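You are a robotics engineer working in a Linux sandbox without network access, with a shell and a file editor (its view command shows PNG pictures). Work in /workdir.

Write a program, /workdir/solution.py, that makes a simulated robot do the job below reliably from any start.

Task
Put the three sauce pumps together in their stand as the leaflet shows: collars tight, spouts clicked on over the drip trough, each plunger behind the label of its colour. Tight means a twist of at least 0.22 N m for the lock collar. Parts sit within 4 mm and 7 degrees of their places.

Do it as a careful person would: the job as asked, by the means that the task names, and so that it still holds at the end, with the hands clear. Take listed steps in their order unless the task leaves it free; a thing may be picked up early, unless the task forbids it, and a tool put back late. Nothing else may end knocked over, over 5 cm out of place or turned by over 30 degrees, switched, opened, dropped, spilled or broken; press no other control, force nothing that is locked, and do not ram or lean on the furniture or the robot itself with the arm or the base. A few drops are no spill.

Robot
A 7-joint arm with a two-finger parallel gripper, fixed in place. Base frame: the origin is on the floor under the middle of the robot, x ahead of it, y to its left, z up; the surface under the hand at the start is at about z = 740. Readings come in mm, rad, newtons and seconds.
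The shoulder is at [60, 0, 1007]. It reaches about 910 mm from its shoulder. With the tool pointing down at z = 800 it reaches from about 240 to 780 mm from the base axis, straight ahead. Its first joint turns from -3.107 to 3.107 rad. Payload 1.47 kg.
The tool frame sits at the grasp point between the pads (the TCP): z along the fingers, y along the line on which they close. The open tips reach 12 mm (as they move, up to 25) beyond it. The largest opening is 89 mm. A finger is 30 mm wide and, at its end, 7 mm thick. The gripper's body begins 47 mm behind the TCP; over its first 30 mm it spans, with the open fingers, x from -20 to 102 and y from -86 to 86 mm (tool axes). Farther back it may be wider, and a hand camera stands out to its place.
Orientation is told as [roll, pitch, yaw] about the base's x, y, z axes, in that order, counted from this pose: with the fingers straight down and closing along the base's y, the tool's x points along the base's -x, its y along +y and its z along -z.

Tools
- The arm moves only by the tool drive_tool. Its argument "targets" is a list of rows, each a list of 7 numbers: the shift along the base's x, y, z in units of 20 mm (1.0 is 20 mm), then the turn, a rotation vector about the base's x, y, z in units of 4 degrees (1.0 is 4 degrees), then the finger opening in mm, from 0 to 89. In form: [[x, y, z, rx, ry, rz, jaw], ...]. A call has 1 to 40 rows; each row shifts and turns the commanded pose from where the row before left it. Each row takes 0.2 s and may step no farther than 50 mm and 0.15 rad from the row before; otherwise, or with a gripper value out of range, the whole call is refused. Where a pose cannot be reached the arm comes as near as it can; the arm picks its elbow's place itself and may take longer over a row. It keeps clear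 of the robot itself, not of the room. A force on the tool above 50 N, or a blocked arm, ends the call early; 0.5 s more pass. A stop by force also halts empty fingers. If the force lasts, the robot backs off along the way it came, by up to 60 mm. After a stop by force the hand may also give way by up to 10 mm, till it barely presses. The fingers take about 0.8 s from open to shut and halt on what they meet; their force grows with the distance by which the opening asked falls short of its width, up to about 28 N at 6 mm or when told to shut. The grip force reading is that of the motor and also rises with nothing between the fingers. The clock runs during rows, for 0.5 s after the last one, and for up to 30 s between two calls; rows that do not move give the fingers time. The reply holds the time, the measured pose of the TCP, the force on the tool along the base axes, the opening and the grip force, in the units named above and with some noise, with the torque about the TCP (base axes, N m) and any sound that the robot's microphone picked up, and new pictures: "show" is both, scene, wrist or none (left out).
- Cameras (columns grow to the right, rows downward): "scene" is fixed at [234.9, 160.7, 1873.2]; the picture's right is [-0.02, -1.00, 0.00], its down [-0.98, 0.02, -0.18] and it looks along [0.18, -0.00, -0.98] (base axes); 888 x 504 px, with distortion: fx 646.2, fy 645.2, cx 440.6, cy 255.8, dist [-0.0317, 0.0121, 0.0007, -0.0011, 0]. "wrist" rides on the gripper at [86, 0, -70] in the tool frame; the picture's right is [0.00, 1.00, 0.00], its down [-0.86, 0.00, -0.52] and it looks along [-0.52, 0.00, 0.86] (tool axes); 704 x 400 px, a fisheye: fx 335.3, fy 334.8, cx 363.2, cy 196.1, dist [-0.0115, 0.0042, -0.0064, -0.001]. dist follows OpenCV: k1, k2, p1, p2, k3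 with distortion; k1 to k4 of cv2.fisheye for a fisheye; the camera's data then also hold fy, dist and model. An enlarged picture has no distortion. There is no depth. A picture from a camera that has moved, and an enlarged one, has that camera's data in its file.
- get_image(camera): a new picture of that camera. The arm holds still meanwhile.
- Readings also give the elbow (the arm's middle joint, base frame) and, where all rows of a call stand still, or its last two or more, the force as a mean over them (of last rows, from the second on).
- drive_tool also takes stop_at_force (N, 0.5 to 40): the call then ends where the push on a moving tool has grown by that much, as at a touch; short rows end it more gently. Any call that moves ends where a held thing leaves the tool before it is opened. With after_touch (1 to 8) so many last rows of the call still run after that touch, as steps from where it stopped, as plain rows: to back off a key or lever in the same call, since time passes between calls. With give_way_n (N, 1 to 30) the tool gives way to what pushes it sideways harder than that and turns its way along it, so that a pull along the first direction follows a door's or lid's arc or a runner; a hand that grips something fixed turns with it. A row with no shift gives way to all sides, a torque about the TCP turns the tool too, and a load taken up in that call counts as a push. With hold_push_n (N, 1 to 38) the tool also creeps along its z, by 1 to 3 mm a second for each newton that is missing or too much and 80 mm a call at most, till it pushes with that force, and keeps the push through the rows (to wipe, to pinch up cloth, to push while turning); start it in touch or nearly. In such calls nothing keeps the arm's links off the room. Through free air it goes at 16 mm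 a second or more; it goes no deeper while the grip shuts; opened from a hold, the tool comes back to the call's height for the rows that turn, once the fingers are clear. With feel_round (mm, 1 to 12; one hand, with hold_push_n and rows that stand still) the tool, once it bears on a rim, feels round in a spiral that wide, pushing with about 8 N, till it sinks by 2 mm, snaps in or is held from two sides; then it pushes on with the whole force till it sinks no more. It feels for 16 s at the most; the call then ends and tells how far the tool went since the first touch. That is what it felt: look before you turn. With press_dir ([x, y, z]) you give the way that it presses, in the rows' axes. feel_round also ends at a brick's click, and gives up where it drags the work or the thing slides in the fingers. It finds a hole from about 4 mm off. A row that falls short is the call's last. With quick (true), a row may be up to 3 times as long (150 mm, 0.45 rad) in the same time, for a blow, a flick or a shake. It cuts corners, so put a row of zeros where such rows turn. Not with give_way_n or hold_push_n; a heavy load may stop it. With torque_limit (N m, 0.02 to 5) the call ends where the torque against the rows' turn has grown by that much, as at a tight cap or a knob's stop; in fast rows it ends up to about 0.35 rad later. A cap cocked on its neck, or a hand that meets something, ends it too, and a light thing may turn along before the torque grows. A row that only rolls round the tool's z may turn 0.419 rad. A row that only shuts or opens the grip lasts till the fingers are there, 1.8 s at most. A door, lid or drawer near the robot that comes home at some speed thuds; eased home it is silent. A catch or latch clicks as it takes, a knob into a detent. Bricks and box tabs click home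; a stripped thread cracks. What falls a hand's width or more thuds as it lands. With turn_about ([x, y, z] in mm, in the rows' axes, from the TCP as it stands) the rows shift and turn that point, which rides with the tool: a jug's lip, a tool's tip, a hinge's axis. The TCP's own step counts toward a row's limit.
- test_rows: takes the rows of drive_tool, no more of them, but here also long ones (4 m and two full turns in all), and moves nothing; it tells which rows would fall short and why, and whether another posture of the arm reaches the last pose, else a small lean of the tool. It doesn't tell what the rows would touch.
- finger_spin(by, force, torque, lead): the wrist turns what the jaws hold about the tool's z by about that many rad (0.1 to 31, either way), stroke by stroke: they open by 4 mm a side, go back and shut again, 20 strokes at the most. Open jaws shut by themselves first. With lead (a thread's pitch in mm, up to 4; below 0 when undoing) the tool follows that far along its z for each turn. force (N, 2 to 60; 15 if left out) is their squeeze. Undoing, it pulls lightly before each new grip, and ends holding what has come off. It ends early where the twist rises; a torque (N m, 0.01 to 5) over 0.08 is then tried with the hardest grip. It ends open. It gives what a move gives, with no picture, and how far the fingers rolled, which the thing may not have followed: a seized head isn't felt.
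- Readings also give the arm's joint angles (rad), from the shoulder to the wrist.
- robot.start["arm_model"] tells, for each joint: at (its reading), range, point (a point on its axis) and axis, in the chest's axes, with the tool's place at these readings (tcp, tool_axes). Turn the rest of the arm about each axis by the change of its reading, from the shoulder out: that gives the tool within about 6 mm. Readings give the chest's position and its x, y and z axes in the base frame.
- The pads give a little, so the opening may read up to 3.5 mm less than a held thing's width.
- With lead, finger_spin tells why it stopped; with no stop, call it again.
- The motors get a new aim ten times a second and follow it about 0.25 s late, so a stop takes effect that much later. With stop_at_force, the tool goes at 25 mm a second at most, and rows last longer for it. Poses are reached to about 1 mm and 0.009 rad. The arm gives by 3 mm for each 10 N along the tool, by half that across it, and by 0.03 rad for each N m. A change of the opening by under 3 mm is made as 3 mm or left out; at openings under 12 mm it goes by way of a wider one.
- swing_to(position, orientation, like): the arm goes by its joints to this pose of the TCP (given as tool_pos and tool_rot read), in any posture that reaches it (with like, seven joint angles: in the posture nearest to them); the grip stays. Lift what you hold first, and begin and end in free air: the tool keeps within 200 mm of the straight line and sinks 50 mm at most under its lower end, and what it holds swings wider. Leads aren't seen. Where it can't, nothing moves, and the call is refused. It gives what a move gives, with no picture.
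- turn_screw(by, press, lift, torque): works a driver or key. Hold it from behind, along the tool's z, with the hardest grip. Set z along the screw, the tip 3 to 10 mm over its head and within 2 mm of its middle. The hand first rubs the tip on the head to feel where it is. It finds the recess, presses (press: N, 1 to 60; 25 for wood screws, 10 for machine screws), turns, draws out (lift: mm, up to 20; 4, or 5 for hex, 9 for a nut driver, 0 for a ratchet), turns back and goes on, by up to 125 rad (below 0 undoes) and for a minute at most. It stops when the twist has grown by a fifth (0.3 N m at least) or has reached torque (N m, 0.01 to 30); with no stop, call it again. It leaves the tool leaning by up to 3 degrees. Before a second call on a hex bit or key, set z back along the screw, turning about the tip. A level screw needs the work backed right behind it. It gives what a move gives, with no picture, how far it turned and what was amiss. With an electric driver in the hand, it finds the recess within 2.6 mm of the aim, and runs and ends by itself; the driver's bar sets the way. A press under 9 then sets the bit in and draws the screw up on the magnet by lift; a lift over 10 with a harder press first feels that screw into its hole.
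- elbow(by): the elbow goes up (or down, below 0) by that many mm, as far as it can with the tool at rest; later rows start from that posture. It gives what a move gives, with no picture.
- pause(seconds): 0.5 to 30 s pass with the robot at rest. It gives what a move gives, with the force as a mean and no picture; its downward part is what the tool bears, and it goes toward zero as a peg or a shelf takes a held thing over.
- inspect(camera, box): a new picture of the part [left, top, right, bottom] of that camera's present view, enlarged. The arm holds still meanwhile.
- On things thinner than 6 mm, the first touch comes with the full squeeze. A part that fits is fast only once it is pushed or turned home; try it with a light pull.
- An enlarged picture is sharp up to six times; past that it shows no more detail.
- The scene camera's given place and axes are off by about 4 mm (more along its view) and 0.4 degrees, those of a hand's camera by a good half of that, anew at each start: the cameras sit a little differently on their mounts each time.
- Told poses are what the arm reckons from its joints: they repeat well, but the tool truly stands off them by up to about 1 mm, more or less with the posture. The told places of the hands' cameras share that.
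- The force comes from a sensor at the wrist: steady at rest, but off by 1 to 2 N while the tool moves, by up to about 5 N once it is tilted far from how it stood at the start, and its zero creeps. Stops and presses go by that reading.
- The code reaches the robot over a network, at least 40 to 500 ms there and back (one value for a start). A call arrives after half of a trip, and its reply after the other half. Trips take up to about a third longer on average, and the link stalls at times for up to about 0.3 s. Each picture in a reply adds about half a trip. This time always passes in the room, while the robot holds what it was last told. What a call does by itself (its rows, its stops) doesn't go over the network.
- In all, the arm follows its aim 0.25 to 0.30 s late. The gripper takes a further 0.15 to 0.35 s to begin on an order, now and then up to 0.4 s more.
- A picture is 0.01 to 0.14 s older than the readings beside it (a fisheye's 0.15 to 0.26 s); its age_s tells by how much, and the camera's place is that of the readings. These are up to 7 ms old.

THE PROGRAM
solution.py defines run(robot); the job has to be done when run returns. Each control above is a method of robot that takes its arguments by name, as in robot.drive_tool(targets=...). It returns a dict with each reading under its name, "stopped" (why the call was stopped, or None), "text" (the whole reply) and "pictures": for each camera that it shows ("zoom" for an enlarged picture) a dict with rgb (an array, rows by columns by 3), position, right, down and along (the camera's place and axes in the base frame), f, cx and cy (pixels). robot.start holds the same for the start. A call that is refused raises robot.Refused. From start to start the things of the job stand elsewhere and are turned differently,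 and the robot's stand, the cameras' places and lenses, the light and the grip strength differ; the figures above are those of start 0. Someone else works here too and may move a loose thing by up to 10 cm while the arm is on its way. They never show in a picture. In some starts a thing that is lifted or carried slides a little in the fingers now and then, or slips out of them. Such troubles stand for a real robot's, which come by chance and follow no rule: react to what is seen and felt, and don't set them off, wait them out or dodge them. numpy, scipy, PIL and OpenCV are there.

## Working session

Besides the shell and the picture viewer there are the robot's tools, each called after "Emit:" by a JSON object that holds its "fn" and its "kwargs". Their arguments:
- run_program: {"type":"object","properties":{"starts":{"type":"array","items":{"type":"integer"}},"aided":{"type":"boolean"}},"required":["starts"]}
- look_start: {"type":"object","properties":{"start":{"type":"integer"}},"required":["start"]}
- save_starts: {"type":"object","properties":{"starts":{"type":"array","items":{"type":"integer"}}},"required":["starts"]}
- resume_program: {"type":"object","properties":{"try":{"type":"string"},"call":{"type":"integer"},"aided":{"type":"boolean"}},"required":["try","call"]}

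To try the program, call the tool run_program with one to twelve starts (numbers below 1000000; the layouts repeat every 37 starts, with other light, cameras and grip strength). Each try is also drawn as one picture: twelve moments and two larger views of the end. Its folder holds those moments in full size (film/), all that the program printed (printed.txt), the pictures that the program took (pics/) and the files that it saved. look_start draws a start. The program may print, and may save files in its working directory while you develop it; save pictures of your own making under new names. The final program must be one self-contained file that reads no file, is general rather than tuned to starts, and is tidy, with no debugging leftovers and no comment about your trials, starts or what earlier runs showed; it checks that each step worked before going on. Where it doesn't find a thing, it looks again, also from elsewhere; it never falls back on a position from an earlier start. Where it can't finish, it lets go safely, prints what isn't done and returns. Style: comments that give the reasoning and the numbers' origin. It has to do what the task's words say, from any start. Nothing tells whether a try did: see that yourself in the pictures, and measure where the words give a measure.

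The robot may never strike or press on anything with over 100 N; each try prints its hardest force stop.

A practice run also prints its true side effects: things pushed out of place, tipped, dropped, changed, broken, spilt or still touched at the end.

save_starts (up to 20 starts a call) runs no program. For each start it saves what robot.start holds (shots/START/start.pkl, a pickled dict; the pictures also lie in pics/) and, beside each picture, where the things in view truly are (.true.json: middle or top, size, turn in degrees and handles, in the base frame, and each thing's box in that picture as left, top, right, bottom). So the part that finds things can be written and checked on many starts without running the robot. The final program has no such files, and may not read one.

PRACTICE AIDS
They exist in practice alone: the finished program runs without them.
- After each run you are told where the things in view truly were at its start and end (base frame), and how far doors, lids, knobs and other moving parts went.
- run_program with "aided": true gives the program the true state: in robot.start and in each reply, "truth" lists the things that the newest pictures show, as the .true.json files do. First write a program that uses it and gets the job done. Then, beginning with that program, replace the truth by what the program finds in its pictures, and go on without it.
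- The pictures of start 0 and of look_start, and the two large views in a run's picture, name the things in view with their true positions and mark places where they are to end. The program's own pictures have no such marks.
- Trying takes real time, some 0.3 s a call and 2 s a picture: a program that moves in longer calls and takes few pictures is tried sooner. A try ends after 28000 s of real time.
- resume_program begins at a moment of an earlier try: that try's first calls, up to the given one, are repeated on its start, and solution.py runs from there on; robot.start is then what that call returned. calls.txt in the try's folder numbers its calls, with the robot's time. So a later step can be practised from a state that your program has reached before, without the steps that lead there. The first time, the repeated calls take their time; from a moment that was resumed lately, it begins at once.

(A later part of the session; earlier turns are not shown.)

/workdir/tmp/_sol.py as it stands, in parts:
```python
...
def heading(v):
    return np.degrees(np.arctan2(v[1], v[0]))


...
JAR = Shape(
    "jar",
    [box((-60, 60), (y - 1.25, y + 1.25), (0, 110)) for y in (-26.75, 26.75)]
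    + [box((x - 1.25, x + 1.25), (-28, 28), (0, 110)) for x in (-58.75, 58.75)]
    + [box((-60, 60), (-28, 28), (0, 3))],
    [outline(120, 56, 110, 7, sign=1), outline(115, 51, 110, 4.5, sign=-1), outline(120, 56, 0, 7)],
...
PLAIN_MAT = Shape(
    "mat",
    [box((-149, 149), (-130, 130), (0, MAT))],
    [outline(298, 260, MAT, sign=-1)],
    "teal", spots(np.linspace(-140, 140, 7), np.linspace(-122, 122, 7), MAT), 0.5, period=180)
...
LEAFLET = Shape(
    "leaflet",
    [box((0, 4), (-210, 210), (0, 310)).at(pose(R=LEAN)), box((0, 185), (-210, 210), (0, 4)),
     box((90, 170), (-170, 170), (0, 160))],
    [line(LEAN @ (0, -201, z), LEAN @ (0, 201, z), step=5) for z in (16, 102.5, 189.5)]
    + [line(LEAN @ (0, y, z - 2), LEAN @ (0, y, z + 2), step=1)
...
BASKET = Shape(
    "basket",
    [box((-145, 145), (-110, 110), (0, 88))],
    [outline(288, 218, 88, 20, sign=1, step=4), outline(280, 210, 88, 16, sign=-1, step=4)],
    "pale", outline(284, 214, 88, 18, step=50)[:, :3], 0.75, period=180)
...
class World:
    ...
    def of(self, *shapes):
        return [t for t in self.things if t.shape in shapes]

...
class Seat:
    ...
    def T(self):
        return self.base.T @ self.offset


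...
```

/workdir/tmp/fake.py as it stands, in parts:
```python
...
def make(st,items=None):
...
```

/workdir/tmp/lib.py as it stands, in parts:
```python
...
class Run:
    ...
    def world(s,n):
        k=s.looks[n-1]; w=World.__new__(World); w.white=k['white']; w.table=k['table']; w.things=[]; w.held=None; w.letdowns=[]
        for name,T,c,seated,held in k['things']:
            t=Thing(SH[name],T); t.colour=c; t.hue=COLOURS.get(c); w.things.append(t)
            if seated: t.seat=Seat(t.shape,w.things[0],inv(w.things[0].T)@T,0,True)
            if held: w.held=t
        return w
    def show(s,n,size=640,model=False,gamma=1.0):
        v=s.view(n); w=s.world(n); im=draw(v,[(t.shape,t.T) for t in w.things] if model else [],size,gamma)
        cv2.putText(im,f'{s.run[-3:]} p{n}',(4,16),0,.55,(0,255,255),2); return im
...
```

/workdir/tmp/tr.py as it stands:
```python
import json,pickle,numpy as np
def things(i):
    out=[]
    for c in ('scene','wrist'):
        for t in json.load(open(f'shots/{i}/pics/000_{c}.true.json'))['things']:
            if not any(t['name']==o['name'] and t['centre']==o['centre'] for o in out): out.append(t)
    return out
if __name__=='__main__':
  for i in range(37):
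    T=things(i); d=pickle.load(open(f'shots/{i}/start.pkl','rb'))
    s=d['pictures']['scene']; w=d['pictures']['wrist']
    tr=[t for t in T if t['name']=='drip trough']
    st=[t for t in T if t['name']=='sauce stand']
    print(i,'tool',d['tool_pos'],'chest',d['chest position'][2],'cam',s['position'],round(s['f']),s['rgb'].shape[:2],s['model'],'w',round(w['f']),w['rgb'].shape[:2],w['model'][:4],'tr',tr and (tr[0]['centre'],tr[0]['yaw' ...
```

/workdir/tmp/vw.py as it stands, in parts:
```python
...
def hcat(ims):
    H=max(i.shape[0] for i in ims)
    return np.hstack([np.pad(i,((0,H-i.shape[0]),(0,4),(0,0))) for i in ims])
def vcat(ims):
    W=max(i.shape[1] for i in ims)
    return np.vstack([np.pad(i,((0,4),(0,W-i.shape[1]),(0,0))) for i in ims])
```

```bash
cd /workdir; (python3 tmp/fake.py 1 16 19 22 > tmp/o1.txt 2>&1 &  python3 tmp/fake.py 3 4 40 83 > tmp/o2.txt 2>&1; wait); cat tmp/o1.txt tmp/o2.txt | grep -vE "refined|gripped|base|lowered|sits|  arm|spun|Trying" | awk '!/ plan / || /REST/ || ($0 ~ /cost [0-9][0-9]/) || ($0 ~ /cost [6-9]/)' | cut -c1-190
```

```text
===== 1
[720 p0] plan spout [488.6, 161.2, 778.1] final [428.3, 276.3, 866.0] 0.0 cost 8.96 w 20 27.0 lean 25 30 twist -65 -80
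DONE
cpu 34 robot 862 unreach 0
===== 16
[106 p0] plan jar [206.9, 798.4, 801.1] final [325.0, 479.8, 748.4] 0.0 cost 11.4 w 56 70.0 lean 55 60 twist -25 -12
[140 p0]   route faults 3 16
[142 p0]    UNREACH [146.2, 495.8, 916.1] [1.1, -0.0, 0.0, 2.4, -1.8, 0.2, 2.0]
[310 p0] plan barrel [776.3, 330.2, 753.3] REST [137.7, 459.8, 759.0] 87.42 cost 3.41 w 24 38.0 lean 17 18 twist 30 51
[350 p0] plan barrel [92.2, 505.4, 761.9] final [472.8, 375.5, 766.9] 0.0 cost 8.57 w 24 38.0 lean 27 60 twist 43 68
DONE
cpu 46 robot 896 unreach 1
===== 19
[270 p0] plan barrel [675.8, 309.8, 753.5] REST [86.4, 425.2, 760.4] 87.65 cost 1.6 w 24 38.0 lean 3 2 twist 43 -35
[305 p0] plan barrel [131.4, 471.4, 763.0] final [378.7, 394.0, 766.8] 0.0 cost 8.62 w 24 38.0 lean 28 60 twist -31 -54
[343 p0] plan barrel [802.0, 308.0, 753.5] REST [103.1, 440.3, 760.3] 87.57 cost 3.86 w 24 38.0 lean 17 17 twist 23 48
[384 p0] plan barrel [57.0, 485.2, 763.0] final [440.7, 328.8, 766.8] 0.0 cost 8.63 w 24 38.0 lean 28 60 twist 40 -59
DONE
cpu 55 robot 934 unreach 0
===== 22
[105 p0] TROUBLE there is no way to take hold of the jar
[114 p0] TROUBLE there is no way to take hold of the jar
[120 p0] TROUBLE there is no way to take hold of the jar
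[126 p0] TROUBLE there is no way to take hold of the jar
[131 p0] TROUBLE there is no way to take hold of the jar
[137 p0] TROUBLE there is no way to take hold of the jar
[142 p0] TROUBLE there is no way to take hold of the jar
[148 p0] TROUBLE there is no way to take hold of the jar
[154 p0] TROUBLE there is no way to take hold of the jar
[159 p0] TROUBLE there is no way to take hold of the jar
[165 p0] TROUBLE there is no way to take hold of the jar
[170 p0] TROUBLE there is no way to take hold of the jar
[176 p0] TROUBLE there is no way to take hold of the jar
[182 p0] TROUBLE there is no way to take hold of the jar
STUCK too many attempts have failed
cpu 8 robot 182 unreach 0
===== 3
[814 p0] plan red plunger [426.5, 243.5, 751.6] REST [144.1, 486.4, 755.5] 82.44 cost 2.31 w 11 25.0 lean 17 8 twist -87 -1
[850 p0] plan red plunger [99.0, 487.7, 761.5] final [310.4, 468.9, 847.6] 0.0 cost 7.49 w 34 48.0 lean 52 30 twist -94 58
DONE
cpu 44 robot 905 unreach 0
===== 4
DONE
cpu 36 robot 854 unreach 0
===== 40
[814 p0] plan red plunger [425.9, 240.9, 751.4] REST [100.2, 453.8, 754.9] 82.36 cost 2.38 w 11 25.0 lean 17 8 twist -83 -48
[849 p0] plan red plunger [69.0, 486.5, 760.9] final [308.8, 468.3, 847.3] 0.0 cost 7.43 w 34 48.0 lean 37 45 twist 41 45
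DONE
cpu 42 robot 898 unreach 0
===== 83
DONE
cpu 35 robot 855 unreach 0
```

```bash
cd /workdir; cat > tmp/x.py <<'EOF'
from fake import *
j=make(22)
for t in j.world.of(JAR,LEAFLET,PLAIN_MAT,BASKET): print(t.name,t.middle,t.T[:3,2],heading(t.T[:3,0]))
for t in things(22):
    if 'jar' in t['name']: print(t)
print(j.arm.chain.shoulder)
EOF
python3 tmp/x.py
```

```text
mat [ 93.86 556.14 744.7 ] [0. 0. 1.] 46.04637024415447
leaflet [504.42 568.12 874.8 ] [-0.01 -0.    1.  ] 46.68406133631953
basket [910.31  88.77 785.07] [0. 0. 1.] 44.96400297478025
jar [207.53 549.39 802.06] [0. 0. 1.] 46.04617894263638
jar [143.59 610.91 802.21] [-0.  0.  1.] 45.93536979785953
jar [138.09 753.96 802.76] [-0.  0. -1.] 172.57819680605616
{'name': 'sauce jar', 'centre': [135.0, 751.0, 801.0], 'size': [56.0, 120.0, 110.0], 'yaw': 85.0, 'tilt': 6, 'foot_top_z': [740.0, 862.0], 'box': [246, 238, 304, 303]}
{'name': 'sauce jar', 'centre': [145.0, 609.0, 803.0], 'size': [56.0, 120.0, 110.0], 'yaw': -44.0, 'tilt': 0, 'foot_top_z': [748.0, 858.0], 'box': [307, 248, 361, 310]}
{'name': 'sauce jar', 'centre': [208.0, 548.0, 803.0], 'size': [56.0, 120.0, 110.0], 'yaw': -44.0, 'tilt': 0, 'foot_top_z': [748.0, 858.0], 'box': [341, 228, 391, 291]}
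[  60.      0.21 1007.2 ]
```

```bash
cd /workdir; cat src/*.py > solution.py; python3 -c "import solution"
```

```text
(no output)
```

Emit:
{"fn": "run_program", "kwargs": {"starts": [76,79,80,85,86,90,93,96,101,107]}}

```text
start 76: the program ran to its end; ended at 1083 s after 325 calls; force stops 0; side effects: none; picture: runs/014_start76/film.png
truly, at the start (base frame, mm): sauce stand middle [285.0, 469.0, 759.0], turned -49.0 degrees; sauce jar middle [62.0, 812.0, 803.0], turned -43.0 degrees; sauce jar middle [160.0, 794.0, 803.0], turned 130.0 degrees; sauce jar middle [191.0, 692.0, 803.0], turned -43.0 degrees; pump lid middle [7.0, 615.0, 761.0], turned -35.0 degrees; pump lid middle [-40.0, 701.0, 761.0], turned -43.0 degrees; pump barrel middle [520.0, 402.0, 812.0], turned -45.0 degrees; red plunger middle [482.0, 364.0, 794.0], turned -45.0 degrees; pump barrel middle [735.0, 306.0, 804.0], turned 95.0 degrees; yellow plunger middle [525.0, 320.0, 794.0], turned -45.0 degrees; pump lid middle [91.0, 565.0, 761.0], turned 132.0 degrees; pump barrel middle [664.0, 371.0, 804.0], turned 116.0 degrees; brown plunger middle [569.0, 276.0, 794.0], turned -45.0 degrees; drip trough middle [574.0, 175.0, 758.0], turned 45.0 degrees; lock collar middle [354.0, 236.0, 756.0], turned -45.0 degrees; pump spout middle [419.0, 301.0, 776.0], turned -45.0 degrees
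truly, at the end (base frame, mm): sauce stand middle [285.0, 469.0, 759.0], turned -49.0 degrees; sauce jar middle [252.0, 562.0, 803.0], turned -49.0 degrees; sauce jar middle [311.0, 492.0, 803.0], turned 132.0 degrees; sauce jar middle [372.0, 426.0, 803.0], turned -49.0 degrees; pump lid middle [246.0, 493.0, 808.0], turned -39.0 degrees; pump lid middle [371.0, 427.0, 864.0], turned -49.0 degrees; pump barrel middle [520.0, 402.0, 812.0], turned -45.0 degrees; red plunger middle [482.0, 364.0, 794.0], turned -45.0 degrees; pump barrel middle [735.0, 306.0, 804.0], turned 95.0 degrees; yellow plunger middle [525.0, 320.0, 794.0], turned -45.0 degrees; pump lid middle [311.0, 493.0, 864.0], turned -48.0 degrees; pump barrel middle [664.0, 371.0, 804.0], turned 116.0 degrees; brown plunger middle [569.0, 276.0, 794.0], turned -45.0 degrees; drip trough middle [221.0, 415.0, 758.0], turned 131.0 degrees; lock collar middle [354.0, 236.0, 756.0], turned -45.0 degrees; pump spout middle [419.0, 301.0, 776.0], turned -45.0 degrees
Trying again: the lid slipped out of the fingers.
Trying again: there is no way to take hold of the lid.
Trying again: there is no way to take hold of the lid.
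Trying again: there is no way to take hold of the lid.
Trying again: there is no way to take hold of the lid.
Trying again: there is no way to take hold of the lid.
Trying again: the lid is not as it was seen before.
Trying again: there is no way to take hold of the lid.
Trying again: the lid needs another plan.
Trying again: there is no way to take hold of the lid.
Trying again: there is no way to take hold of the lid.
Trying again: there is no way to take hold of the lid.
Trying again: there is no way to take hold of the lid.
Trying again: the lid is not as it was seen before.
Trying again: the fingers did not close on the lid.
Stopping, as too many attempts have failed. Not done: lid (2 of 3 in place), barrel (0 of 3 in place), collar (0 of 3 in place), spout (0 of 3 in place), plunger (0 of 3 in place).

start 79: the program ran to its end; ended at 1187 s after 507 calls; force stops 0; side effects: none; picture: runs/014_start79/film.png
truly, at the start (base frame, mm): sauce stand middle [343.0, 357.0, 759.0], turned -46.0 degrees; sauce jar middle [94.0, 753.0, 803.0], turned -25.0 degrees; sauce jar middle [145.0, 622.0, 803.0], turned -42.0 degrees; sauce jar middle [210.0, 563.0, 803.0], turned -42.0 degrees; pump lid middle [44.0, 511.0, 761.0], turned -42.0 degrees; pump lid middle [-21.0, 570.0, 761.0], turned -42.0 degrees; pump barrel middle [688.0, 251.0, 804.0], turned 0.0 degrees; red plunger middle [517.0, 258.0, 794.0], turned -45.0 degrees; pump barrel middle [674.0, 51.0, 804.0], turned -24.0 degrees; yellow plunger middle [561.0, 214.0, 794.0], turned -45.0 degrees; pump lid middle [102.0, 439.0, 761.0], turned 142.0 degrees; pump barrel middle [773.0, 186.0, 804.0], turned -18.0 degrees; brown plunger middle [605.0, 171.0, 794.0], turned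 -45.0 degrees; drip trough middle [610.0, 69.0, 758.0], turned 45.0 degrees; lock collar middle [389.0, 130.0, 756.0], turned -45.0 degrees; pump spout middle [454.0, 195.0, 776.0], turned -45.0 degrees
truly, at the end (base frame, mm): sauce stand middle [343.0, 357.0, 759.0], turned -46.0 degrees; sauce jar middle [307.0, 447.0, 803.0], turned -46.0 degrees; sauce jar middle [370.0, 382.0, 803.0], turned -46.0 degrees; sauce jar middle [433.0, 317.0, 803.0], turned -46.0 degrees; pump lid middle [433.0, 317.0, 864.0], turned -45.0 degrees; pump lid middle [370.0, 382.0, 864.0], turned -45.0 degrees; pump barrel middle [383.0, 395.0, 830.0], turned 29.0 degrees; red plunger middle [320.0, 460.0, 891.0], turned -16.0 degrees; pump barrel middle [320.0, 460.0, 830.0], turned 36.0 degrees; yellow plunger middle [383.0, 395.0, 891.0], turned -31.0 degrees; pump lid middle [307.0, 447.0, 864.0], turned -45.0 degrees; pump barrel middle [446.0, 331.0, 830.0], turned 16.0 degrees; brown plunger middle [446.0, 330.0, 891.0], turned -15.0 degrees; drip trough middle [283.0, 299.0, 758.0], turned -46.0 degrees; lock collar middle [446.0, 330.0, 878.0], turned -24.0 degrees; pump spout middle [380.0, 265.0, 895.0], turned -45.0 degrees
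The three pumps are put together.

start 80: the program ran to its end; ended at 2146 s after 897 calls; force stops 0; side effects: none; picture: runs/014_start80/film.png
truly, at the start (base frame, mm): sauce stand middle [378.0, 321.0, 759.0], turned -47.0 degrees; sauce jar middle [130.0, 639.0, 803.0], turned -48.0 degrees; sauce jar middle [189.0, 574.0, 803.0], turned -48.0 degrees; sauce jar middle [248.0, 508.0, 803.0], turned -48.0 degrees; pump lid middle [77.0, 473.0, 761.0], turned -48.0 degrees; pump lid middle [18.0, 539.0, 761.0], turned -48.0 degrees; pump barrel middle [590.0, 261.0, 812.0], turned -45.0 degrees; red plunger middle [552.0, 223.0, 794.0], turned -45.0 degrees; pump barrel middle [756.0, 208.0, 804.0], turned 101.0 degrees; yellow plunger middle [596.0, 179.0, 794.0], turned -45.0 degrees; pump lid middle [136.0, 408.0, 761.0], turned -48.0 degrees; pump barrel middle [727.0, 31.0, 804.0], turned 139.0 degrees; brown plunger middle [640.0, 135.0, 794.0], turned -45.0 degrees; drip trough middle [637.0, 29.0, 758.0], turned 43.0 degrees; lock collar middle [424.0, 95.0, 756.0], turned -45.0 degrees; pump spout middle [489.0, 160.0, 776.0], turned -45.0 degrees
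truly, at the end (base frame, mm): sauce stand middle [380.0, 331.0, 759.0], turned -51.0 degrees; sauce jar middle [351.0, 424.0, 803.0], turned -52.0 degrees; sauce jar middle [408.0, 354.0, 803.0], turned -50.0 degrees; sauce jar middle [466.0, 284.0, 803.0], turned -51.0 degrees; pump lid middle [415.0, 361.0, 868.0], turned -48.0 degrees; pump lid middle [352.0, 424.0, 864.0], turned -53.0 degrees; pump barrel middle [430.0, 374.0, 836.0], turned -33.0 degrees; red plunger middle [555.0, 223.0, 794.0], turned -21.0 degrees; pump barrel middle [480.0, 295.0, 830.0], turned 110.0 degrees; yellow plunger middle [598.0, 179.0, 794.0], turned -45.0 degrees; pump lid middle [466.0, 283.0, 864.0], turned -51.0 degrees; pump barrel middle [366.0, 435.0, 830.0], turned -169.0 degrees; brown plunger middle [642.0, 135.0, 794.0], turned -45.0 degrees; drip trough middle [315.0, 277.0, 758.0], turned 129.0 degrees; lock collar middle [480.0, 295.0, 878.0], turned -46.0 degrees; pump spout middle [408.0, 236.0, 895.0], turned -51.0 degrees
Trying again: the spout slipped out of the fingers.
Trying again: the spout does not go home.
Trying again: the fingers stopped 23 mm short of the spout.
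Trying again: the barrel is not where it was.
Trying again: the red plunger slipped out of the fingers.
Trying again: the drip trough needs another plan.
Trying again: there is no way to take hold of the drip trough.
Stopping, as too many attempts have failed. Not done: barrel (1 of 3 in place), plunger (0 of 3 in place).

start 85: the program ran to its end; ended at 1044 s after 272 calls; force stops 0; side effects: none; picture: runs/014_start85/film.png
truly, at the start (base frame, mm): sauce stand middle [300.0, 389.0, 759.0], turned -39.0 degrees; sauce jar middle [105.0, 802.0, 802.0], turned 160.0 degrees; sauce jar middle [120.0, 665.0, 803.0], turned -45.0 degrees; sauce jar middle [182.0, 602.0, 803.0], turned -45.0 degrees; pump lid middle [14.0, 559.0, 761.0], turned -45.0 degrees; pump lid middle [-48.0, 621.0, 761.0], turned -45.0 degrees; pump barrel middle [520.0, 332.0, 812.0], turned -45.0 degrees; red plunger middle [481.0, 294.0, 794.0], turned -45.0 degrees; pump barrel middle [563.0, 288.0, 812.0], turned -45.0 degrees; yellow plunger middle [525.0, 250.0, 794.0], turned -45.0 degrees; pump lid middle [76.0, 450.0, 761.0], turned 130.0 degrees; pump barrel middle [704.0, 257.0, 804.0], turned -33.0 degrees; brown plunger middle [559.0, 192.0, 760.0], turned 100.0 degrees; drip trough middle [574.0, 105.0, 758.0], turned 45.0 degrees; lock collar middle [353.0, 166.0, 756.0], turned -45.0 degrees; pump spout middle [419.0, 231.0, 776.0], turned -45.0 degrees
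truly, at the end (base frame, mm): sauce stand middle [300.0, 389.0, 759.0], turned -39.0 degrees; sauce jar middle [105.0, 802.0, 802.0], turned 160.0 degrees; sauce jar middle [120.0, 665.0, 803.0], turned -45.0 degrees; sauce jar middle [182.0, 603.0, 803.0], turned -45.0 degrees; pump lid middle [14.0, 559.0, 761.0], turned -45.0 degrees; pump lid middle [-48.0, 621.0, 761.0], turned -45.0 degrees; pump barrel middle [520.0, 332.0, 812.0], turned -45.0 degrees; red plunger middle [481.0, 294.0, 794.0], turned -45.0 degrees; pump barrel middle [563.0, 288.0, 812.0], turned -45.0 degrees; yellow plunger middle [525.0, 250.0, 794.0], turned -45.0 degrees; pump lid middle [85.0, 508.0, 761.0], turned -44.0 degrees; pump barrel middle [704.0, 257.0, 804.0], turned -33.0 degrees; brown plunger middle [559.0, 192.0, 760.0], turned 100.0 degrees; drip trough middle [574.0, 105.0, 758.0], turned 45.0 degrees; lock collar middle [354.0, 166.0, 756.0], turned -45.0 degrees; pump spout middle [418.0, 232.0, 776.0], turned -45.0 degrees
Trying again: a move ended early (stopped in row 8: the force on the tool changed by as much as was asked; the commanded pose now lies on the row's line, as far along as the tool got).
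Trying again: a move ended early (stopped in row 31: the force on the tool changed by as much as was asked; the commanded pose now lies on the row's line, as far along as the tool got).
Trying again: a move ended early (stopped in row 35: the force on the tool changed by as much as was asked; the commanded pose now lies on the row's line, as far along as the tool got).
Trying again: there is no way to take hold of the drip trough.
Trying again: there is no way to take hold of the drip trough.
Trying again: a move ended early (stopped in row 34: the force on the tool changed by as much as was asked; the commanded pose now lies on the row's line, as far along as the tool got).
Trying again: a move ended early (stopped in row 35: the force on the tool changed by as much as was asked; the commanded pose now lies on the row's line, as far along as the tool got).
Trying again: a move ended early (stopped in row 37: the force on the tool changed by as much as was asked; the commanded pose now lies on the row's line, as far along as the tool got).
Trying again: the lid cannot be put there as it is held.
Trying again: there is no way to take hold of the drip trough.
Trying again: a move ended early (stopped in row 20: the force on the tool changed by as much as was asked; the commanded pose now lies on the row's line, as far along as the tool got).
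Stopping, as too many attempts have failed. Not done: drip trough (0 of 1 in place), jar (0 of 3 in place), lid (0 of 3 in place), barrel (0 of 3 in place), collar (0 of 3 in place), spout (0 of 3 in place), plunger (0 of 3 in place).

start 86: the program ran to its end; ended at 1130 s after 535 calls; force stops 0; side effects: none; picture: runs/014_start86/film.png
truly, at the start (base frame, mm): sauce stand middle [439.0, 115.0, 759.0], turned -95.0 degrees; sauce jar middle [562.0, 520.0, 803.0], turned -96.0 degrees; sauce jar middle [500.0, 435.0, 803.0], turned -89.0 degrees; sauce jar middle [502.0, 347.0, 803.0], turned -89.0 degrees; pump lid middle [350.0, 432.0, 761.0], turned -89.0 degrees; pump lid middle [332.0, 519.0, 761.0], turned -98.0 degrees; pump barrel middle [552.0, -83.0, 812.0], turned -90.0 degrees; red plunger middle [498.0, -83.0, 794.0], turned -90.0 degrees; pump barrel middle [552.0, -145.0, 812.0], turned -90.0 degrees; yellow plunger middle [498.0, -145.0, 794.0], turned -90.0 degrees; pump lid middle [352.0, 343.0, 761.0], turned -89.0 degrees; pump barrel middle [598.0, -210.0, 804.0], turned 83.0 degrees; brown plunger middle [498.0, -207.0, 794.0], turned -90.0 degrees; drip trough middle [430.0, -282.0, 758.0], turned 0.0 degrees; lock collar middle [317.0, -83.0, 756.0], turned -90.0 degrees; pump spout middle [409.0, -83.0, 776.0], turned -90.0 degrees
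truly, at the end (base frame, mm): sauce stand middle [439.0, 115.0, 759.0], turned -95.0 degrees; sauce jar middle [482.0, 202.0, 803.0], turned -96.0 degrees; sauce jar middle [475.0, 112.0, 803.0], turned -95.0 degrees; sauce jar middle [466.0, 22.0, 803.0], turned -94.0 degrees; pump lid middle [474.0, 112.0, 864.0], turned -95.0 degrees; pump lid middle [481.0, 202.0, 864.0], turned -96.0 degrees; pump barrel middle [499.0, 200.0, 830.0], turned -49.0 degrees; red plunger middle [499.0, 201.0, 891.0], turned -51.0 degrees; pump barrel middle [492.0, 111.0, 830.0], turned -65.0 degrees; yellow plunger middle [493.0, 112.0, 891.0], turned -65.0 degrees; pump lid middle [465.0, 22.0, 864.0], turned -94.0 degrees; pump barrel middle [483.0, 21.0, 830.0], turned 108.0 degrees; brown plunger middle [483.0, 21.0, 891.0], turned -64.0 degrees; drip trough middle [355.0, 124.0, 758.0], turned 85.0 degrees; lock collar middle [483.0, 21.0, 878.0], turned -105.0 degrees; pump spout middle [391.0, 27.0, 895.0], turned -94.0 degrees
The three pumps are put together.

start 90: the program ran to its end; ended at 587 s after 314 calls; force stops 0; side effects: none; picture: runs/014_start90/film.png
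truly, at the start (base frame, mm): sauce stand middle [370.0, 395.0, 759.0], turned -41.0 degrees; sauce jar middle [206.0, 801.0, 800.0], turned -37.0 degrees; sauce jar middle [191.0, 665.0, 803.0], turned -45.0 degrees; sauce jar middle [266.0, 603.0, 803.0], turned -27.0 degrees; pump lid middle [85.0, 559.0, 761.0], turned -45.0 degrees; pump lid middle [22.0, 621.0, 761.0], turned -45.0 degrees; pump barrel middle [590.0, 332.0, 812.0], turned -45.0 degrees; red plunger middle [552.0, 294.0, 794.0], turned -45.0 degrees; pump barrel middle [781.0, 255.0, 804.0], turned 165.0 degrees; yellow plunger middle [596.0, 250.0, 794.0], turned -45.0 degrees; pump lid middle [147.0, 496.0, 761.0], turned -45.0 degrees; pump barrel middle [777.0, 331.0, 754.0], turned -41.0 degrees; brown plunger middle [640.0, 206.0, 794.0], turned -45.0 degrees; drip trough middle [645.0, 105.0, 758.0], turned 45.0 degrees; lock collar middle [424.0, 166.0, 756.0], turned -45.0 degrees; pump spout middle [489.0, 231.0, 776.0], turned -45.0 degrees
truly, at the end (base frame, mm): sauce stand middle [370.0, 395.0, 759.0], turned -41.0 degrees; sauce jar middle [206.0, 801.0, 800.0], turned -37.0 degrees; sauce jar middle [242.0, 612.0, 803.0], turned 92.0 degrees; sauce jar middle [462.0, 364.0, 803.0], turned -41.0 degrees; pump lid middle [85.0, 559.0, 761.0], turned -45.0 degrees; pump lid middle [22.0, 621.0, 761.0], turned -45.0 degrees; pump barrel middle [590.0, 332.0, 812.0], turned -45.0 degrees; red plunger middle [552.0, 294.0, 794.0], turned -45.0 degrees; pump barrel middle [781.0, 255.0, 804.0], turned 165.0 degrees; yellow plunger middle [596.0, 250.0, 794.0], turned -45.0 degrees; pump lid middle [147.0, 496.0, 761.0], turned -45.0 degrees; pump barrel middle [777.0, 331.0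, 754.0], turned -41.0 degrees; brown plunger middle [640.0, 206.0, 794.0], turned -45.0 degrees; drip trough middle [316.0, 332.0, 758.0], turned -41.0 degrees; lock collar middle [424.0, 166.0, 756.0], turned -45.0 degrees; pump spout middle [489.0, 231.0, 776.0], turned -45.0 degrees
Trying again: a move ended early (stopped in row 5: the force on the tool changed by as much as was asked; the commanded pose now lies on the row's line, as far along as the tool got).
Trying again: a move ended early (stopped in row 4: the force on the tool changed by as much as was asked; the commanded pose now lies on the row's line, as far along as the tool got).
Trying again: a move ended early (stopped in row 5: the force on the tool changed by as much as was asked; the commanded pose now lies on the row's line, as far along as the tool got).
Trying again: a move ended early (stopped in row 6: the force on the tool changed by as much as was asked; the commanded pose now lies on the row's line, as far along as the tool got).
Trying again: a move ended early (stopped in row 6: the force on the tool changed by as much as was asked; the commanded pose now lies on the row's line, as far along as the tool got).
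Trying again: a move ended early (stopped in row 6: the force on the tool changed by as much as was asked; the commanded pose now lies on the row's line, as far along as the tool got).
Stopping, as too many attempts have failed. Not done: jar (1 of 3 in place), lid (0 of 3 in place), barrel (0 of 3 in place), collar (0 of 3 in place), spout (0 of 3 in place), plunger (0 of 3 in place).

start 93: the program ran to its end; ended at 1370 s after 580 calls; force stops 0; side effects: none; picture: runs/014_start93/film.png
truly, at the start (base frame, mm): sauce stand middle [341.0, 356.0, 759.0], turned -46.0 degrees; sauce jar middle [96.0, 693.0, 803.0], turned 130.0 degrees; sauce jar middle [152.0, 613.0, 803.0], turned -44.0 degrees; sauce jar middle [215.0, 552.0, 803.0], turned -44.0 degrees; pump lid middle [47.0, 506.0, 761.0], turned -44.0 degrees; pump lid middle [-16.0, 567.0, 761.0], turned -44.0 degrees; pump barrel middle [677.0, 310.0, 754.0], turned -30.0 degrees; red plunger middle [517.0, 258.0, 794.0], turned -45.0 degrees; pump barrel middle [599.0, 253.0, 812.0], turned -45.0 degrees; yellow plunger middle [561.0, 214.0, 794.0], turned -45.0 degrees; pump lid middle [111.0, 444.0, 761.0], turned -44.0 degrees; pump barrel middle [803.0, 307.0, 754.0], turned -46.0 degrees; brown plunger middle [605.0, 171.0, 794.0], turned -45.0 degrees; drip trough middle [610.0, 69.0, 758.0], turned 45.0 degrees; lock collar middle [389.0, 130.0, 756.0], turned -45.0 degrees; pump spout middle [454.0, 195.0, 776.0], turned -45.0 degrees
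truly, at the end (base frame, mm): sauce stand middle [341.0, 356.0, 759.0], turned -46.0 degrees; sauce jar middle [306.0, 445.0, 803.0], turned 134.0 degrees; sauce jar middle [368.0, 381.0, 803.0], turned -46.0 degrees; sauce jar middle [430.0, 316.0, 803.0], turned -45.0 degrees; pump lid middle [368.0, 381.0, 864.0], turned -45.0 degrees; pump lid middle [306.0, 446.0, 864.0], turned -46.0 degrees; pump barrel middle [443.0, 328.0, 830.0], turned 179.0 degrees; red plunger middle [319.0, 458.0, 891.0], turned -15.0 degrees; pump barrel middle [319.0, 459.0, 830.0], turned -15.0 degrees; yellow plunger middle [381.0, 394.0, 891.0], turned -31.0 degrees; pump lid middle [430.0, 316.0, 864.0], turned -45.0 degrees; pump barrel middle [381.0, 394.0, 830.0], turned -2.0 degrees; brown plunger middle [443.0, 328.0, 891.0], turned -15.0 degrees; drip trough middle [280.0, 298.0, 758.0], turned 134.0 degrees; lock collar middle [443.0, 328.0, 878.0], turned -26.0 degrees; pump spout middle [377.0, 263.0, 895.0], turned -45.0 degrees
Trying again: the fingers stopped 63 mm short of the barrel.
The three pumps are put together.

start 96: the program ran to its end; ended at 778 s after 356 calls; force stops 0; side effects: none; picture: runs/014_start96/film.png
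truly, at the start (base frame, mm): sauce stand middle [333.0, 359.0, 759.0], turned -53.0 degrees; sauce jar middle [135.0, 751.0, 801.0], turned 85.0 degrees; sauce jar middle [145.0, 609.0, 803.0], turned -44.0 degrees; sauce jar middle [208.0, 548.0, 803.0], turned -44.0 degrees; pump lid middle [41.0, 501.0, 761.0], turned -44.0 degrees; pump lid middle [-23.0, 562.0, 761.0], turned -44.0 degrees; pump barrel middle [707.0, 253.0, 804.0], turned 36.0 degrees; red plunger middle [517.0, 258.0, 794.0], turned -45.0 degrees; pump barrel middle [599.0, 253.0, 812.0], turned -45.0 degrees; yellow plunger middle [561.0, 214.0, 794.0], turned -45.0 degrees; pump lid middle [104.0, 440.0, 761.0], turned -44.0 degrees; pump barrel middle [744.0, 167.0, 804.0], turned -125.0 degrees; brown plunger middle [605.0, 171.0, 794.0], turned -45.0 degrees; drip trough middle [610.0, 69.0, 758.0], turned 45.0 degrees; lock collar middle [389.0, 130.0, 756.0], turned -45.0 degrees; pump spout middle [454.0, 195.0, 776.0], turned -45.0 degrees
truly, at the end (base frame, mm): sauce stand middle [333.0, 359.0, 759.0], turned -53.0 degrees; sauce jar middle [135.0, 751.0, 801.0], turned 85.0 degrees; sauce jar middle [145.0, 609.0, 803.0], turned -44.0 degrees; sauce jar middle [208.0, 548.0, 803.0], turned -44.0 degrees; pump lid middle [41.0, 501.0, 761.0], turned -44.0 degrees; pump lid middle [-23.0, 562.0, 761.0], turned -44.0 degrees; pump barrel middle [707.0, 253.0, 804.0], turned 36.0 degrees; red plunger middle [517.0, 258.0, 794.0], turned -45.0 degrees; pump barrel middle [599.0, 253.0, 812.0], turned -45.0 degrees; yellow plunger middle [561.0, 214.0, 794.0], turned -28.0 degrees; pump lid middle [104.0, 440.0, 761.0], turned -44.0 degrees; pump barrel middle [744.0, 167.0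, 804.0], turned -125.0 degrees; brown plunger middle [556.0, 178.0, 760.0], turned -99.0 degrees; drip trough middle [622.0, 113.0, 758.0], turned 45.0 degrees; lock collar middle [389.0, 130.0, 756.0], turned -45.0 degrees; pump spout middle [454.0, 195.0, 776.0], turned -45.0 degrees
Trying again: the fingers stopped 15 mm short of the drip trough.
Trying again: the brown plunger slipped out of the fingers.
Trying again: the brown plunger is not as it was seen before.
Stopping, as too many attempts have failed. Not done: drip trough (0 of 1 in place), jar (0 of 3 in place), lid (0 of 3 in place), barrel (0 of 3 in place), collar (0 of 3 in place), spout (0 of 3 in place), plunger (0 of 3 in place).

start 101: the program ran to its end; ended at 1116 s after 520 calls; force stops 0; side effects: none; picture: runs/014_start101/film.png
truly, at the start (base frame, mm): sauce stand middle [437.0, 390.0, 759.0], turned 139.0 degrees; sauce jar middle [164.0, 699.0, 803.0], turned -43.0 degrees; sauce jar middle [229.0, 639.0, 803.0], turned -43.0 degrees; sauce jar middle [294.0, 580.0, 803.0], turned -43.0 degrees; pump lid middle [127.0, 529.0, 761.0], turned -43.0 degrees; pump lid middle [62.0, 589.0, 761.0], turned -43.0 degrees; pump barrel middle [626.0, 296.0, 812.0], turned -45.0 degrees; red plunger middle [588.0, 258.0, 794.0], turned -45.0 degrees; pump barrel middle [808.0, 207.0, 804.0], turned -71.0 degrees; yellow plunger middle [631.0, 214.0, 794.0], turned -45.0 degrees; pump lid middle [192.0, 469.0, 761.0], turned -43.0 degrees; pump barrel middle [698.0, 254.0, 812.0], turned -142.0 degrees; brown plunger middle [675.0, 171.0, 794.0], turned -45.0 degrees; drip trough middle [680.0, 69.0, 758.0], turned 45.0 degrees; lock collar middle [460.0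, 130.0, 756.0], turned -45.0 degrees; pump spout middle [525.0, 195.0, 776.0], turned -45.0 degrees
truly, at the end (base frame, mm): sauce stand middle [437.0, 390.0, 759.0], turned 139.0 degrees; sauce jar middle [346.0, 423.0, 803.0], turned -40.0 degrees; sauce jar middle [414.0, 365.0, 803.0], turned -41.0 degrees; sauce jar middle [481.0, 304.0, 803.0], turned -40.0 degrees; pump lid middle [414.0, 365.0, 864.0], turned 139.0 degrees; pump lid middle [481.0, 305.0, 864.0], turned 140.0 degrees; pump barrel middle [335.0, 410.0, 830.0], turned -26.0 degrees; red plunger middle [469.0, 291.0, 891.0], turned -40.0 degrees; pump barrel middle [469.0, 291.0, 830.0], turned -5.0 degrees; yellow plunger middle [402.0, 351.0, 891.0], turned -8.0 degrees; pump lid middle [346.0, 423.0, 864.0], turned 139.0 degrees; pump barrel middle [403.0, 351.0, 830.0], turned -107.0 degrees; brown plunger middle [334.0, 409.0, 891.0], turned -11.0 degrees; drip trough middle [492.0, 453.0, 758.0], turned -41.0 degrees; lock collar middle [334.0, 409.0, 878.0], turned -5.0 degrees; pump spout middle [529.0, 361.0, 895.0], turned 139.0 degrees
Trying again: the lid slipped out of the fingers.
The three pumps are put together.

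start 107: the program ran to its end; ended at 1163 s after 552 calls; force stops 0; side effects: none; picture: runs/014_start107/film.png
truly, at the start (base frame, mm): sauce stand middle [369.0, 389.0, 759.0], turned -44.0 degrees; sauce jar middle [155.0, 737.0, 803.0], turned -43.0 degrees; sauce jar middle [202.0, 668.0, 803.0], turned -39.0 degrees; sauce jar middle [270.0, 612.0, 803.0], turned -39.0 degrees; pump lid middle [107.0, 551.0, 761.0], turned -39.0 degrees; pump lid middle [9.0, 615.0, 761.0], turned 132.0 degrees; pump barrel middle [590.0, 332.0, 812.0], turned -45.0 degrees; red plunger middle [552.0, 294.0, 794.0], turned -45.0 degrees; pump barrel middle [745.0, 273.0, 804.0], turned -86.0 degrees; yellow plunger middle [596.0, 250.0, 794.0], turned -45.0 degrees; pump lid middle [175.0, 496.0, 761.0], turned -39.0 degrees; pump barrel middle [678.0, 244.0, 812.0], turned -45.0 degrees; brown plunger middle [653.0, 192.0, 761.0], turned 108.0 degrees; drip trough middle [645.0, 105.0, 758.0], turned 45.0 degrees; lock collar middle [424.0, 166.0, 756.0], turned -45.0 degrees; pump spout middle [489.0, 231.0, 776.0], turned -45.0 degrees
truly, at the end (base frame, mm): sauce stand middle [369.0, 389.0, 759.0], turned -44.0 degrees; sauce jar middle [328.0, 477.0, 803.0], turned -43.0 degrees; sauce jar middle [394.0, 414.0, 803.0], turned -44.0 degrees; sauce jar middle [459.0, 351.0, 803.0], turned -44.0 degrees; pump lid middle [394.0, 414.0, 864.0], turned -44.0 degrees; pump lid middle [329.0, 477.0, 864.0], turned -42.0 degrees; red plunger middle [341.0, 491.0, 891.0], turned -15.0 degrees; pump barrel middle [470.0, 365.0, 830.0], turned -53.0 degrees; yellow plunger middle [407.0, 426.0, 891.0], turned -32.0 degrees; pump lid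 middle [458.0, 351.0, 864.0], turned -43.0 degrees; pump barrel middle [407.0, 427.0, 830.0], turned -13.0 degrees; brown plunger middle [470.0, 364.0, 891.0], turned 167.0 degrees; drip trough middle [310.0, 328.0, 758.0], turned 136.0 degrees; lock collar middle [470.0, 364.0, 878.0], turned -38.0 degrees; pump spout middle [407.0, 297.0, 895.0], turned -43.0 degrees; lock collar middle [407.0, 427.0, 878.0], turned -8.0 degrees
Trying again: the yellow plunger slipped out of the fingers.
The three pumps are put together.
```

```bash
cd /workdir; cp -r src dev/src_014; ls runs/014_start76; cut -c1-200 runs/014_start85/log.txt | grep -v "found" | head -70
```

```text
calls.txt
film
film.png
log.txt
looks.pkl
pics
printed.txt
solution.py
[28 p6] stand [299.3, 391.4, 740.2] 51.22 0.74 fix [1.0, -0.9, -0.5]
[28 p6] labels ['red', 'yellow', 'brown'] [0.30000001192092896, 7.800000190734863, 3.299999952316284]
[28 p6] lead drip trough [332.8, 70.2, 767.6] 0.76 8.73
[69 p9] gone? spout [607.3, 169.5, 777.6] 0.13
[69 p9] sits? drip trough 0.11 [-1.3, -3.2, -2.9] 2.21 -1.14
[69 p9] examined [332.8, 70.2, 767.6] missing ['drip trough', 'plunger'] 106.26
[69 p9] lead drip trough [-94.4, 485.3, 750.3] 0.83 7.78
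[116 p12] sits? drip trough 0.0 [0.0, 0.0, 0.0] 0.23 0.0
[116 p12] examined [-94.4, 485.3, 750.3] missing ['drip trough', 'plunger'] 156.65
[116 p12] lead drip trough [79.7, 314.2, 749.5] 0.68 7.65
[161 p15] sits? drip trough 0.01 [-2.2, -1.5, -2.3] 0.37 0.02
[161 p15] examined [79.7, 314.2, 749.5] missing ['plunger'] 191.91
[204 p19] lead plunger [557.6, 189.7, 760.7] 0.8 10.06
[219 p22] examined [557.6, 189.7, 760.7] missing [] 212.52
[219 p22] plan lid [74.7, 451.8, 761.9] REST [488.3, 131.6, 749.0] 0.17 cost 4.4 w 60 74.0 lean 0 0 twist -51 -66
[244 p23] refined lid 0.95 [74.7, 451.9, 760.8] [0.0, 0.1, -1.1] 0.16
[249 p24] refined lid 0.98 [74.8, 452.2, 760.5] [0.1, 0.3, -0.3] 0.08
[258 p24] gripped [0.5, 0.8, 0.1] 60.5 [0.1, 0.3, 0.4]
[265 p25] load lid 0.87 0.87 [-2.3, -0.6, -0.5] [-0.2, -0.4, 0.7]
[268 p25]   arm [469.2, 150.5, 826.7] 60.1 [0.1, 0.4, -0.9] stopped in row 8: the force on the tool changed by as much as was aske []
[268 p25] TROUBLE a move ended early (stopped in row 8: the force on the tool changed by as much as was asked; the commanded pose now lies on the row's line, as far along as the tool got)
[273 p26] load lid 0.86 0.86 [-0.4, 0.2, -0.6] [0.3, 2.5, -0.1]
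[281 p26]   arm [469.7, 150.0, 825.7] 60.1 [-0.4, 0.3, 0.1] stopped in row 31: the force on the tool changed by as much as was ask []
[281 p26] TROUBLE a move ended early (stopped in row 31: the force on the tool changed by as much as was asked; the commanded pose now lies on the row's line, as far along as the tool got)
[286 p27] load lid 0.86 0.86 [-0.2, 0.0, 0.2] [0.3, 0.9, -0.1]
[295 p27]   arm [469.4, 150.3, 825.5] 60.1 [0.2, 0.3, -0.8] stopped in row 35: the force on the tool changed by as much as was ask []
[295 p27] TROUBLE a move ended early (stopped in row 35: the force on the tool changed by as much as was asked; the commanded pose now lies on the row's line, as far along as the tool got)
[305 p28] load lid 0.68 0.68 [2.9, -1.4, 0.2] [0.6, 2.1, -0.1]
[314 p28]   arm [35.3, 458.1, 784.1] 60.1 [0.4, 0.0, 0.3] stopped in row 8: the force on the tool changed by as much as was aske []
[314 p28] lowered [-0.6, 0.8, -2.8] [0.4, 0.0, 0.3]
[334 p32] gone? lid [65.2, 488.2, 762.7] 0.99
[334 p32] examined [56.4, 478.8, 761.0] missing [] 228.05
[354 p35] gone? spout [505.4, 144.1, 774.6] 0.77
[354 p35] gone? spout [461.3, 188.5, 776.8] 0.73
[354 p35] examined [469.4, 150.3, 825.5] missing [] 333.0
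[401 p38] gone? spout [461.2, 188.0, 776.9] 0.71
[401 p38] gone? spout [505.1, 144.2, 774.6] 0.77
[401 p38] examined [469.7, 150.0, 825.7] missing [] 421.15
[447 p41] gone? spout [505.1, 144.3, 774.7] 0.76
[447 p41] gone? spout [461.1, 188.4, 776.7] 0.71
[447 p41] examined [469.2, 150.5, 826.7] missing [] 526.59
[447 p41] TROUBLE there is no way to take hold of the drip trough
[492 p44] gone? drip trough [98.9, 295.1, 760.6] 0.73
[492 p44] sits? drip trough 0.08 [0.1, -0.6, -4.3] 0.31 0.03
[492 p44] examined [114.4, 280.6, 760.0] missing [] 562.78
[492 p44] TROUBLE there is no way to take hold of the drip trough
[537 p47] gone? drip trough [83.2, 311.3, 761.1] 0.74
[537 p47] sits? drip trough 0.09 [-0.3, -0.7, -3.4] 0.45 0.04
[537 p47] examined [98.8, 295.3, 759.7] missing [] 599.06
[537 p47] plan lid [65.9, 488.7, 761.9] REST [488.3, 131.6, 749.0] 0.17 cost 3.9 w 60 74.0 lean 0 0 twist -46 -66
[570 p48] refined lid 1.01 [65.3, 488.5, 761.0] [-0.6, -0.2, -0.9] 0.18
[575 p49] refined lid 0.99 [65.4, 488.2, 760.6] [0.1, -0.3, -0.4] 0.04
[584 p49] gripped [0.4, -0.5, -0.5] 60.1 [0.2, -0.1, 0.6]
[593 p50] load lid 0.83 0.83 [-1.4, -0.7, -0.5] [0.1, -0.1, 0.4]
[601 p50]   arm [467.8, 152.3, 826.2] 60.1 [0.2, -0.1, -0.4] stopped in row 34: the force on the tool changed by as much as was ask []
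[601 p50] TROUBLE a move ended early (stopped in row 34: the force on the tool changed by as much as was asked; the commanded pose now lies on the row's line, as far along as the tool got)
[606 p51] load lid 0.84 0.84 [0.4, 0.3, -0.5] [0.1, 1.0, -0.0]
[615 p51]   arm [467.7, 151.5, 826.0] 60.1 [0.1, 0.1, -0.4] stopped in row 35: the force on the tool changed by as much as was ask []
[615 p51] TROUBLE a move ended early (stopped in row 35: the force on the tool changed by as much as was asked; the commanded pose now lies on the row's line, as far along as the tool got)
[620 p52] load lid 0.84 0.84 [0.0, -0.1, -0.1] [0.2, 1.0, -0.0]
[629 p52]   arm [468.1, 151.4, 825.6] 60.1 [0.0, 0.1, -0.4] stopped in row 37: the force on the tool changed by as much as was ask []
[629 p52] TROUBLE a move ended early (stopped in row 37: the force on the tool changed by as much as was asked; the commanded pose now lies on the row's line, as far along as the tool got)
[634 p53] load lid 0.83 0.83 [-0.4, 0.2, -0.4] [0.4, 3.2, -0.0]
[634 p53] TROUBLE the lid cannot be put there as it is held
[646 p54] load lid 0.88 0.88 [1.2, 1.4, -0.2] [-0.1, 0.3, 0.0]
[658 p54]   arm [105.3, 528.0, 771.6] 60.1 [0.1, 0.6, 0.1] stopped in row 7: the force on the tool changed by as much as was aske []
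[658 p54] lowered [-0.1, 0.3, -1.0] [0.1, 0.6, 0.1]
[683 p58] gone? spout [461.3, 188.6, 777.0] 0.71
[683 p58] gone? spout [505.8, 144.1, 774.6] 0.75
[683 p58] examined [468.1, 151.4, 825.6] missing [] 702.86
```

```bash
cd /workdir; grep found runs/014_start85/log.txt | head -32 | cut -c1-100; cat > tmp/v.py <<'EOF'
from lib import *
# usage: v.py run size model(0/1) n n n ...
R=Run(sys.argv[1]); size=int(sys.argv[2]); model=int(sys.argv[3])
ims=[R.show(int(n),size,model) for n in sys.argv[4:]]
k=max(1,1600//size)
cv2.imwrite('tmp/a.png',vcat([hcat(ims[i:i+k]) for i in range(0,len(ims),k)]))
EOF
python3 tmp/v.py 014_start85 520 0 1 2 3
```

```text
[11 p3] found stand [299.1, 389.6, 758.7] 0.03 1.17
[11 p3] found leaflet [554.1, -40.7, 875.2] 0.64 1.21
[28 p6] found tray [503.1, 176.2, 770.5] 0.17 0.99
[28 p6] found mat [69.1, 612.0, 744.7] 0.31 0.53
[28 p6] found leaflet [553.3, -41.6, 875.3] 0.61 0.99
[28 p6] found basket [875.9, 125.9, 785.2] 0.28 1.18
[28 p6] found jar [118.4, 667.2, 802.6] 0.27 1.1
[28 p6] found jar [181.0, 604.6, 802.5] 0.21 1.1
[28 p6] found jar [106.0, 803.0, 802.9] 0.12 0.82
[28 p6] found lid [74.2, 452.2, 761.7] 0.14 1.07
[28 p6] found lid [-48.2, 621.6, 766.6] 0.82 0.9
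[28 p6] found lid [13.8, 560.0, 762.3] 0.18 0.83
[28 p6] found yellow plunger [524.8, 252.2, 800.7] 1.71 1.14
[28 p6] found red plunger [480.8, 294.6, 793.6] 0.22 1.08
[28 p6] found barrel [562.5, 289.1, 812.7] 0.05 0.94
[28 p6] found barrel [518.9, 332.8, 812.5] 0.19 0.92
[28 p6] found barrel [703.8, 258.2, 804.4] 0.19 0.78
[28 p6] found collar [351.8, 165.7, 755.6] 0.18 0.99
[28 p6] found collar [395.8, 122.4, 755.9] 0.12 1.01
[28 p6] found collar [439.8, 78.9, 755.7] 0.1 1.01
[28 p6] found spout [504.1, 145.6, 777.5] 0.3 0.81
[28 p6] found spout [417.6, 231.8, 777.3] 0.29 0.72
[28 p6] found spout [607.4, 169.4, 777.6] 0.49 0.71
[69 p9] found spout [462.3, 188.5, 774.7] 2.58 0.84
[161 p15] found drip trough [82.4, 312.6, 760.7] 96.04 0.89
[219 p22] found brown plunger [557.4, 193.0, 757.5] 82.78 0.71
[334 p32] found lid [65.4, 488.5, 762.7] 0.56 0.99
[354 p35] found spout [461.4, 188.6, 773.0] 3.05 0.78
[354 p35] found spout [505.6, 144.1, 773.3] 4.49 0.78
[401 p38] found spout [505.5, 144.0, 772.1] 4.53 0.78
[401 p38] found spout [461.0, 188.6, 772.6] 3.3 0.77
[447 p41] found spout [461.0, 188.6, 773.4] 3.48 0.77
```

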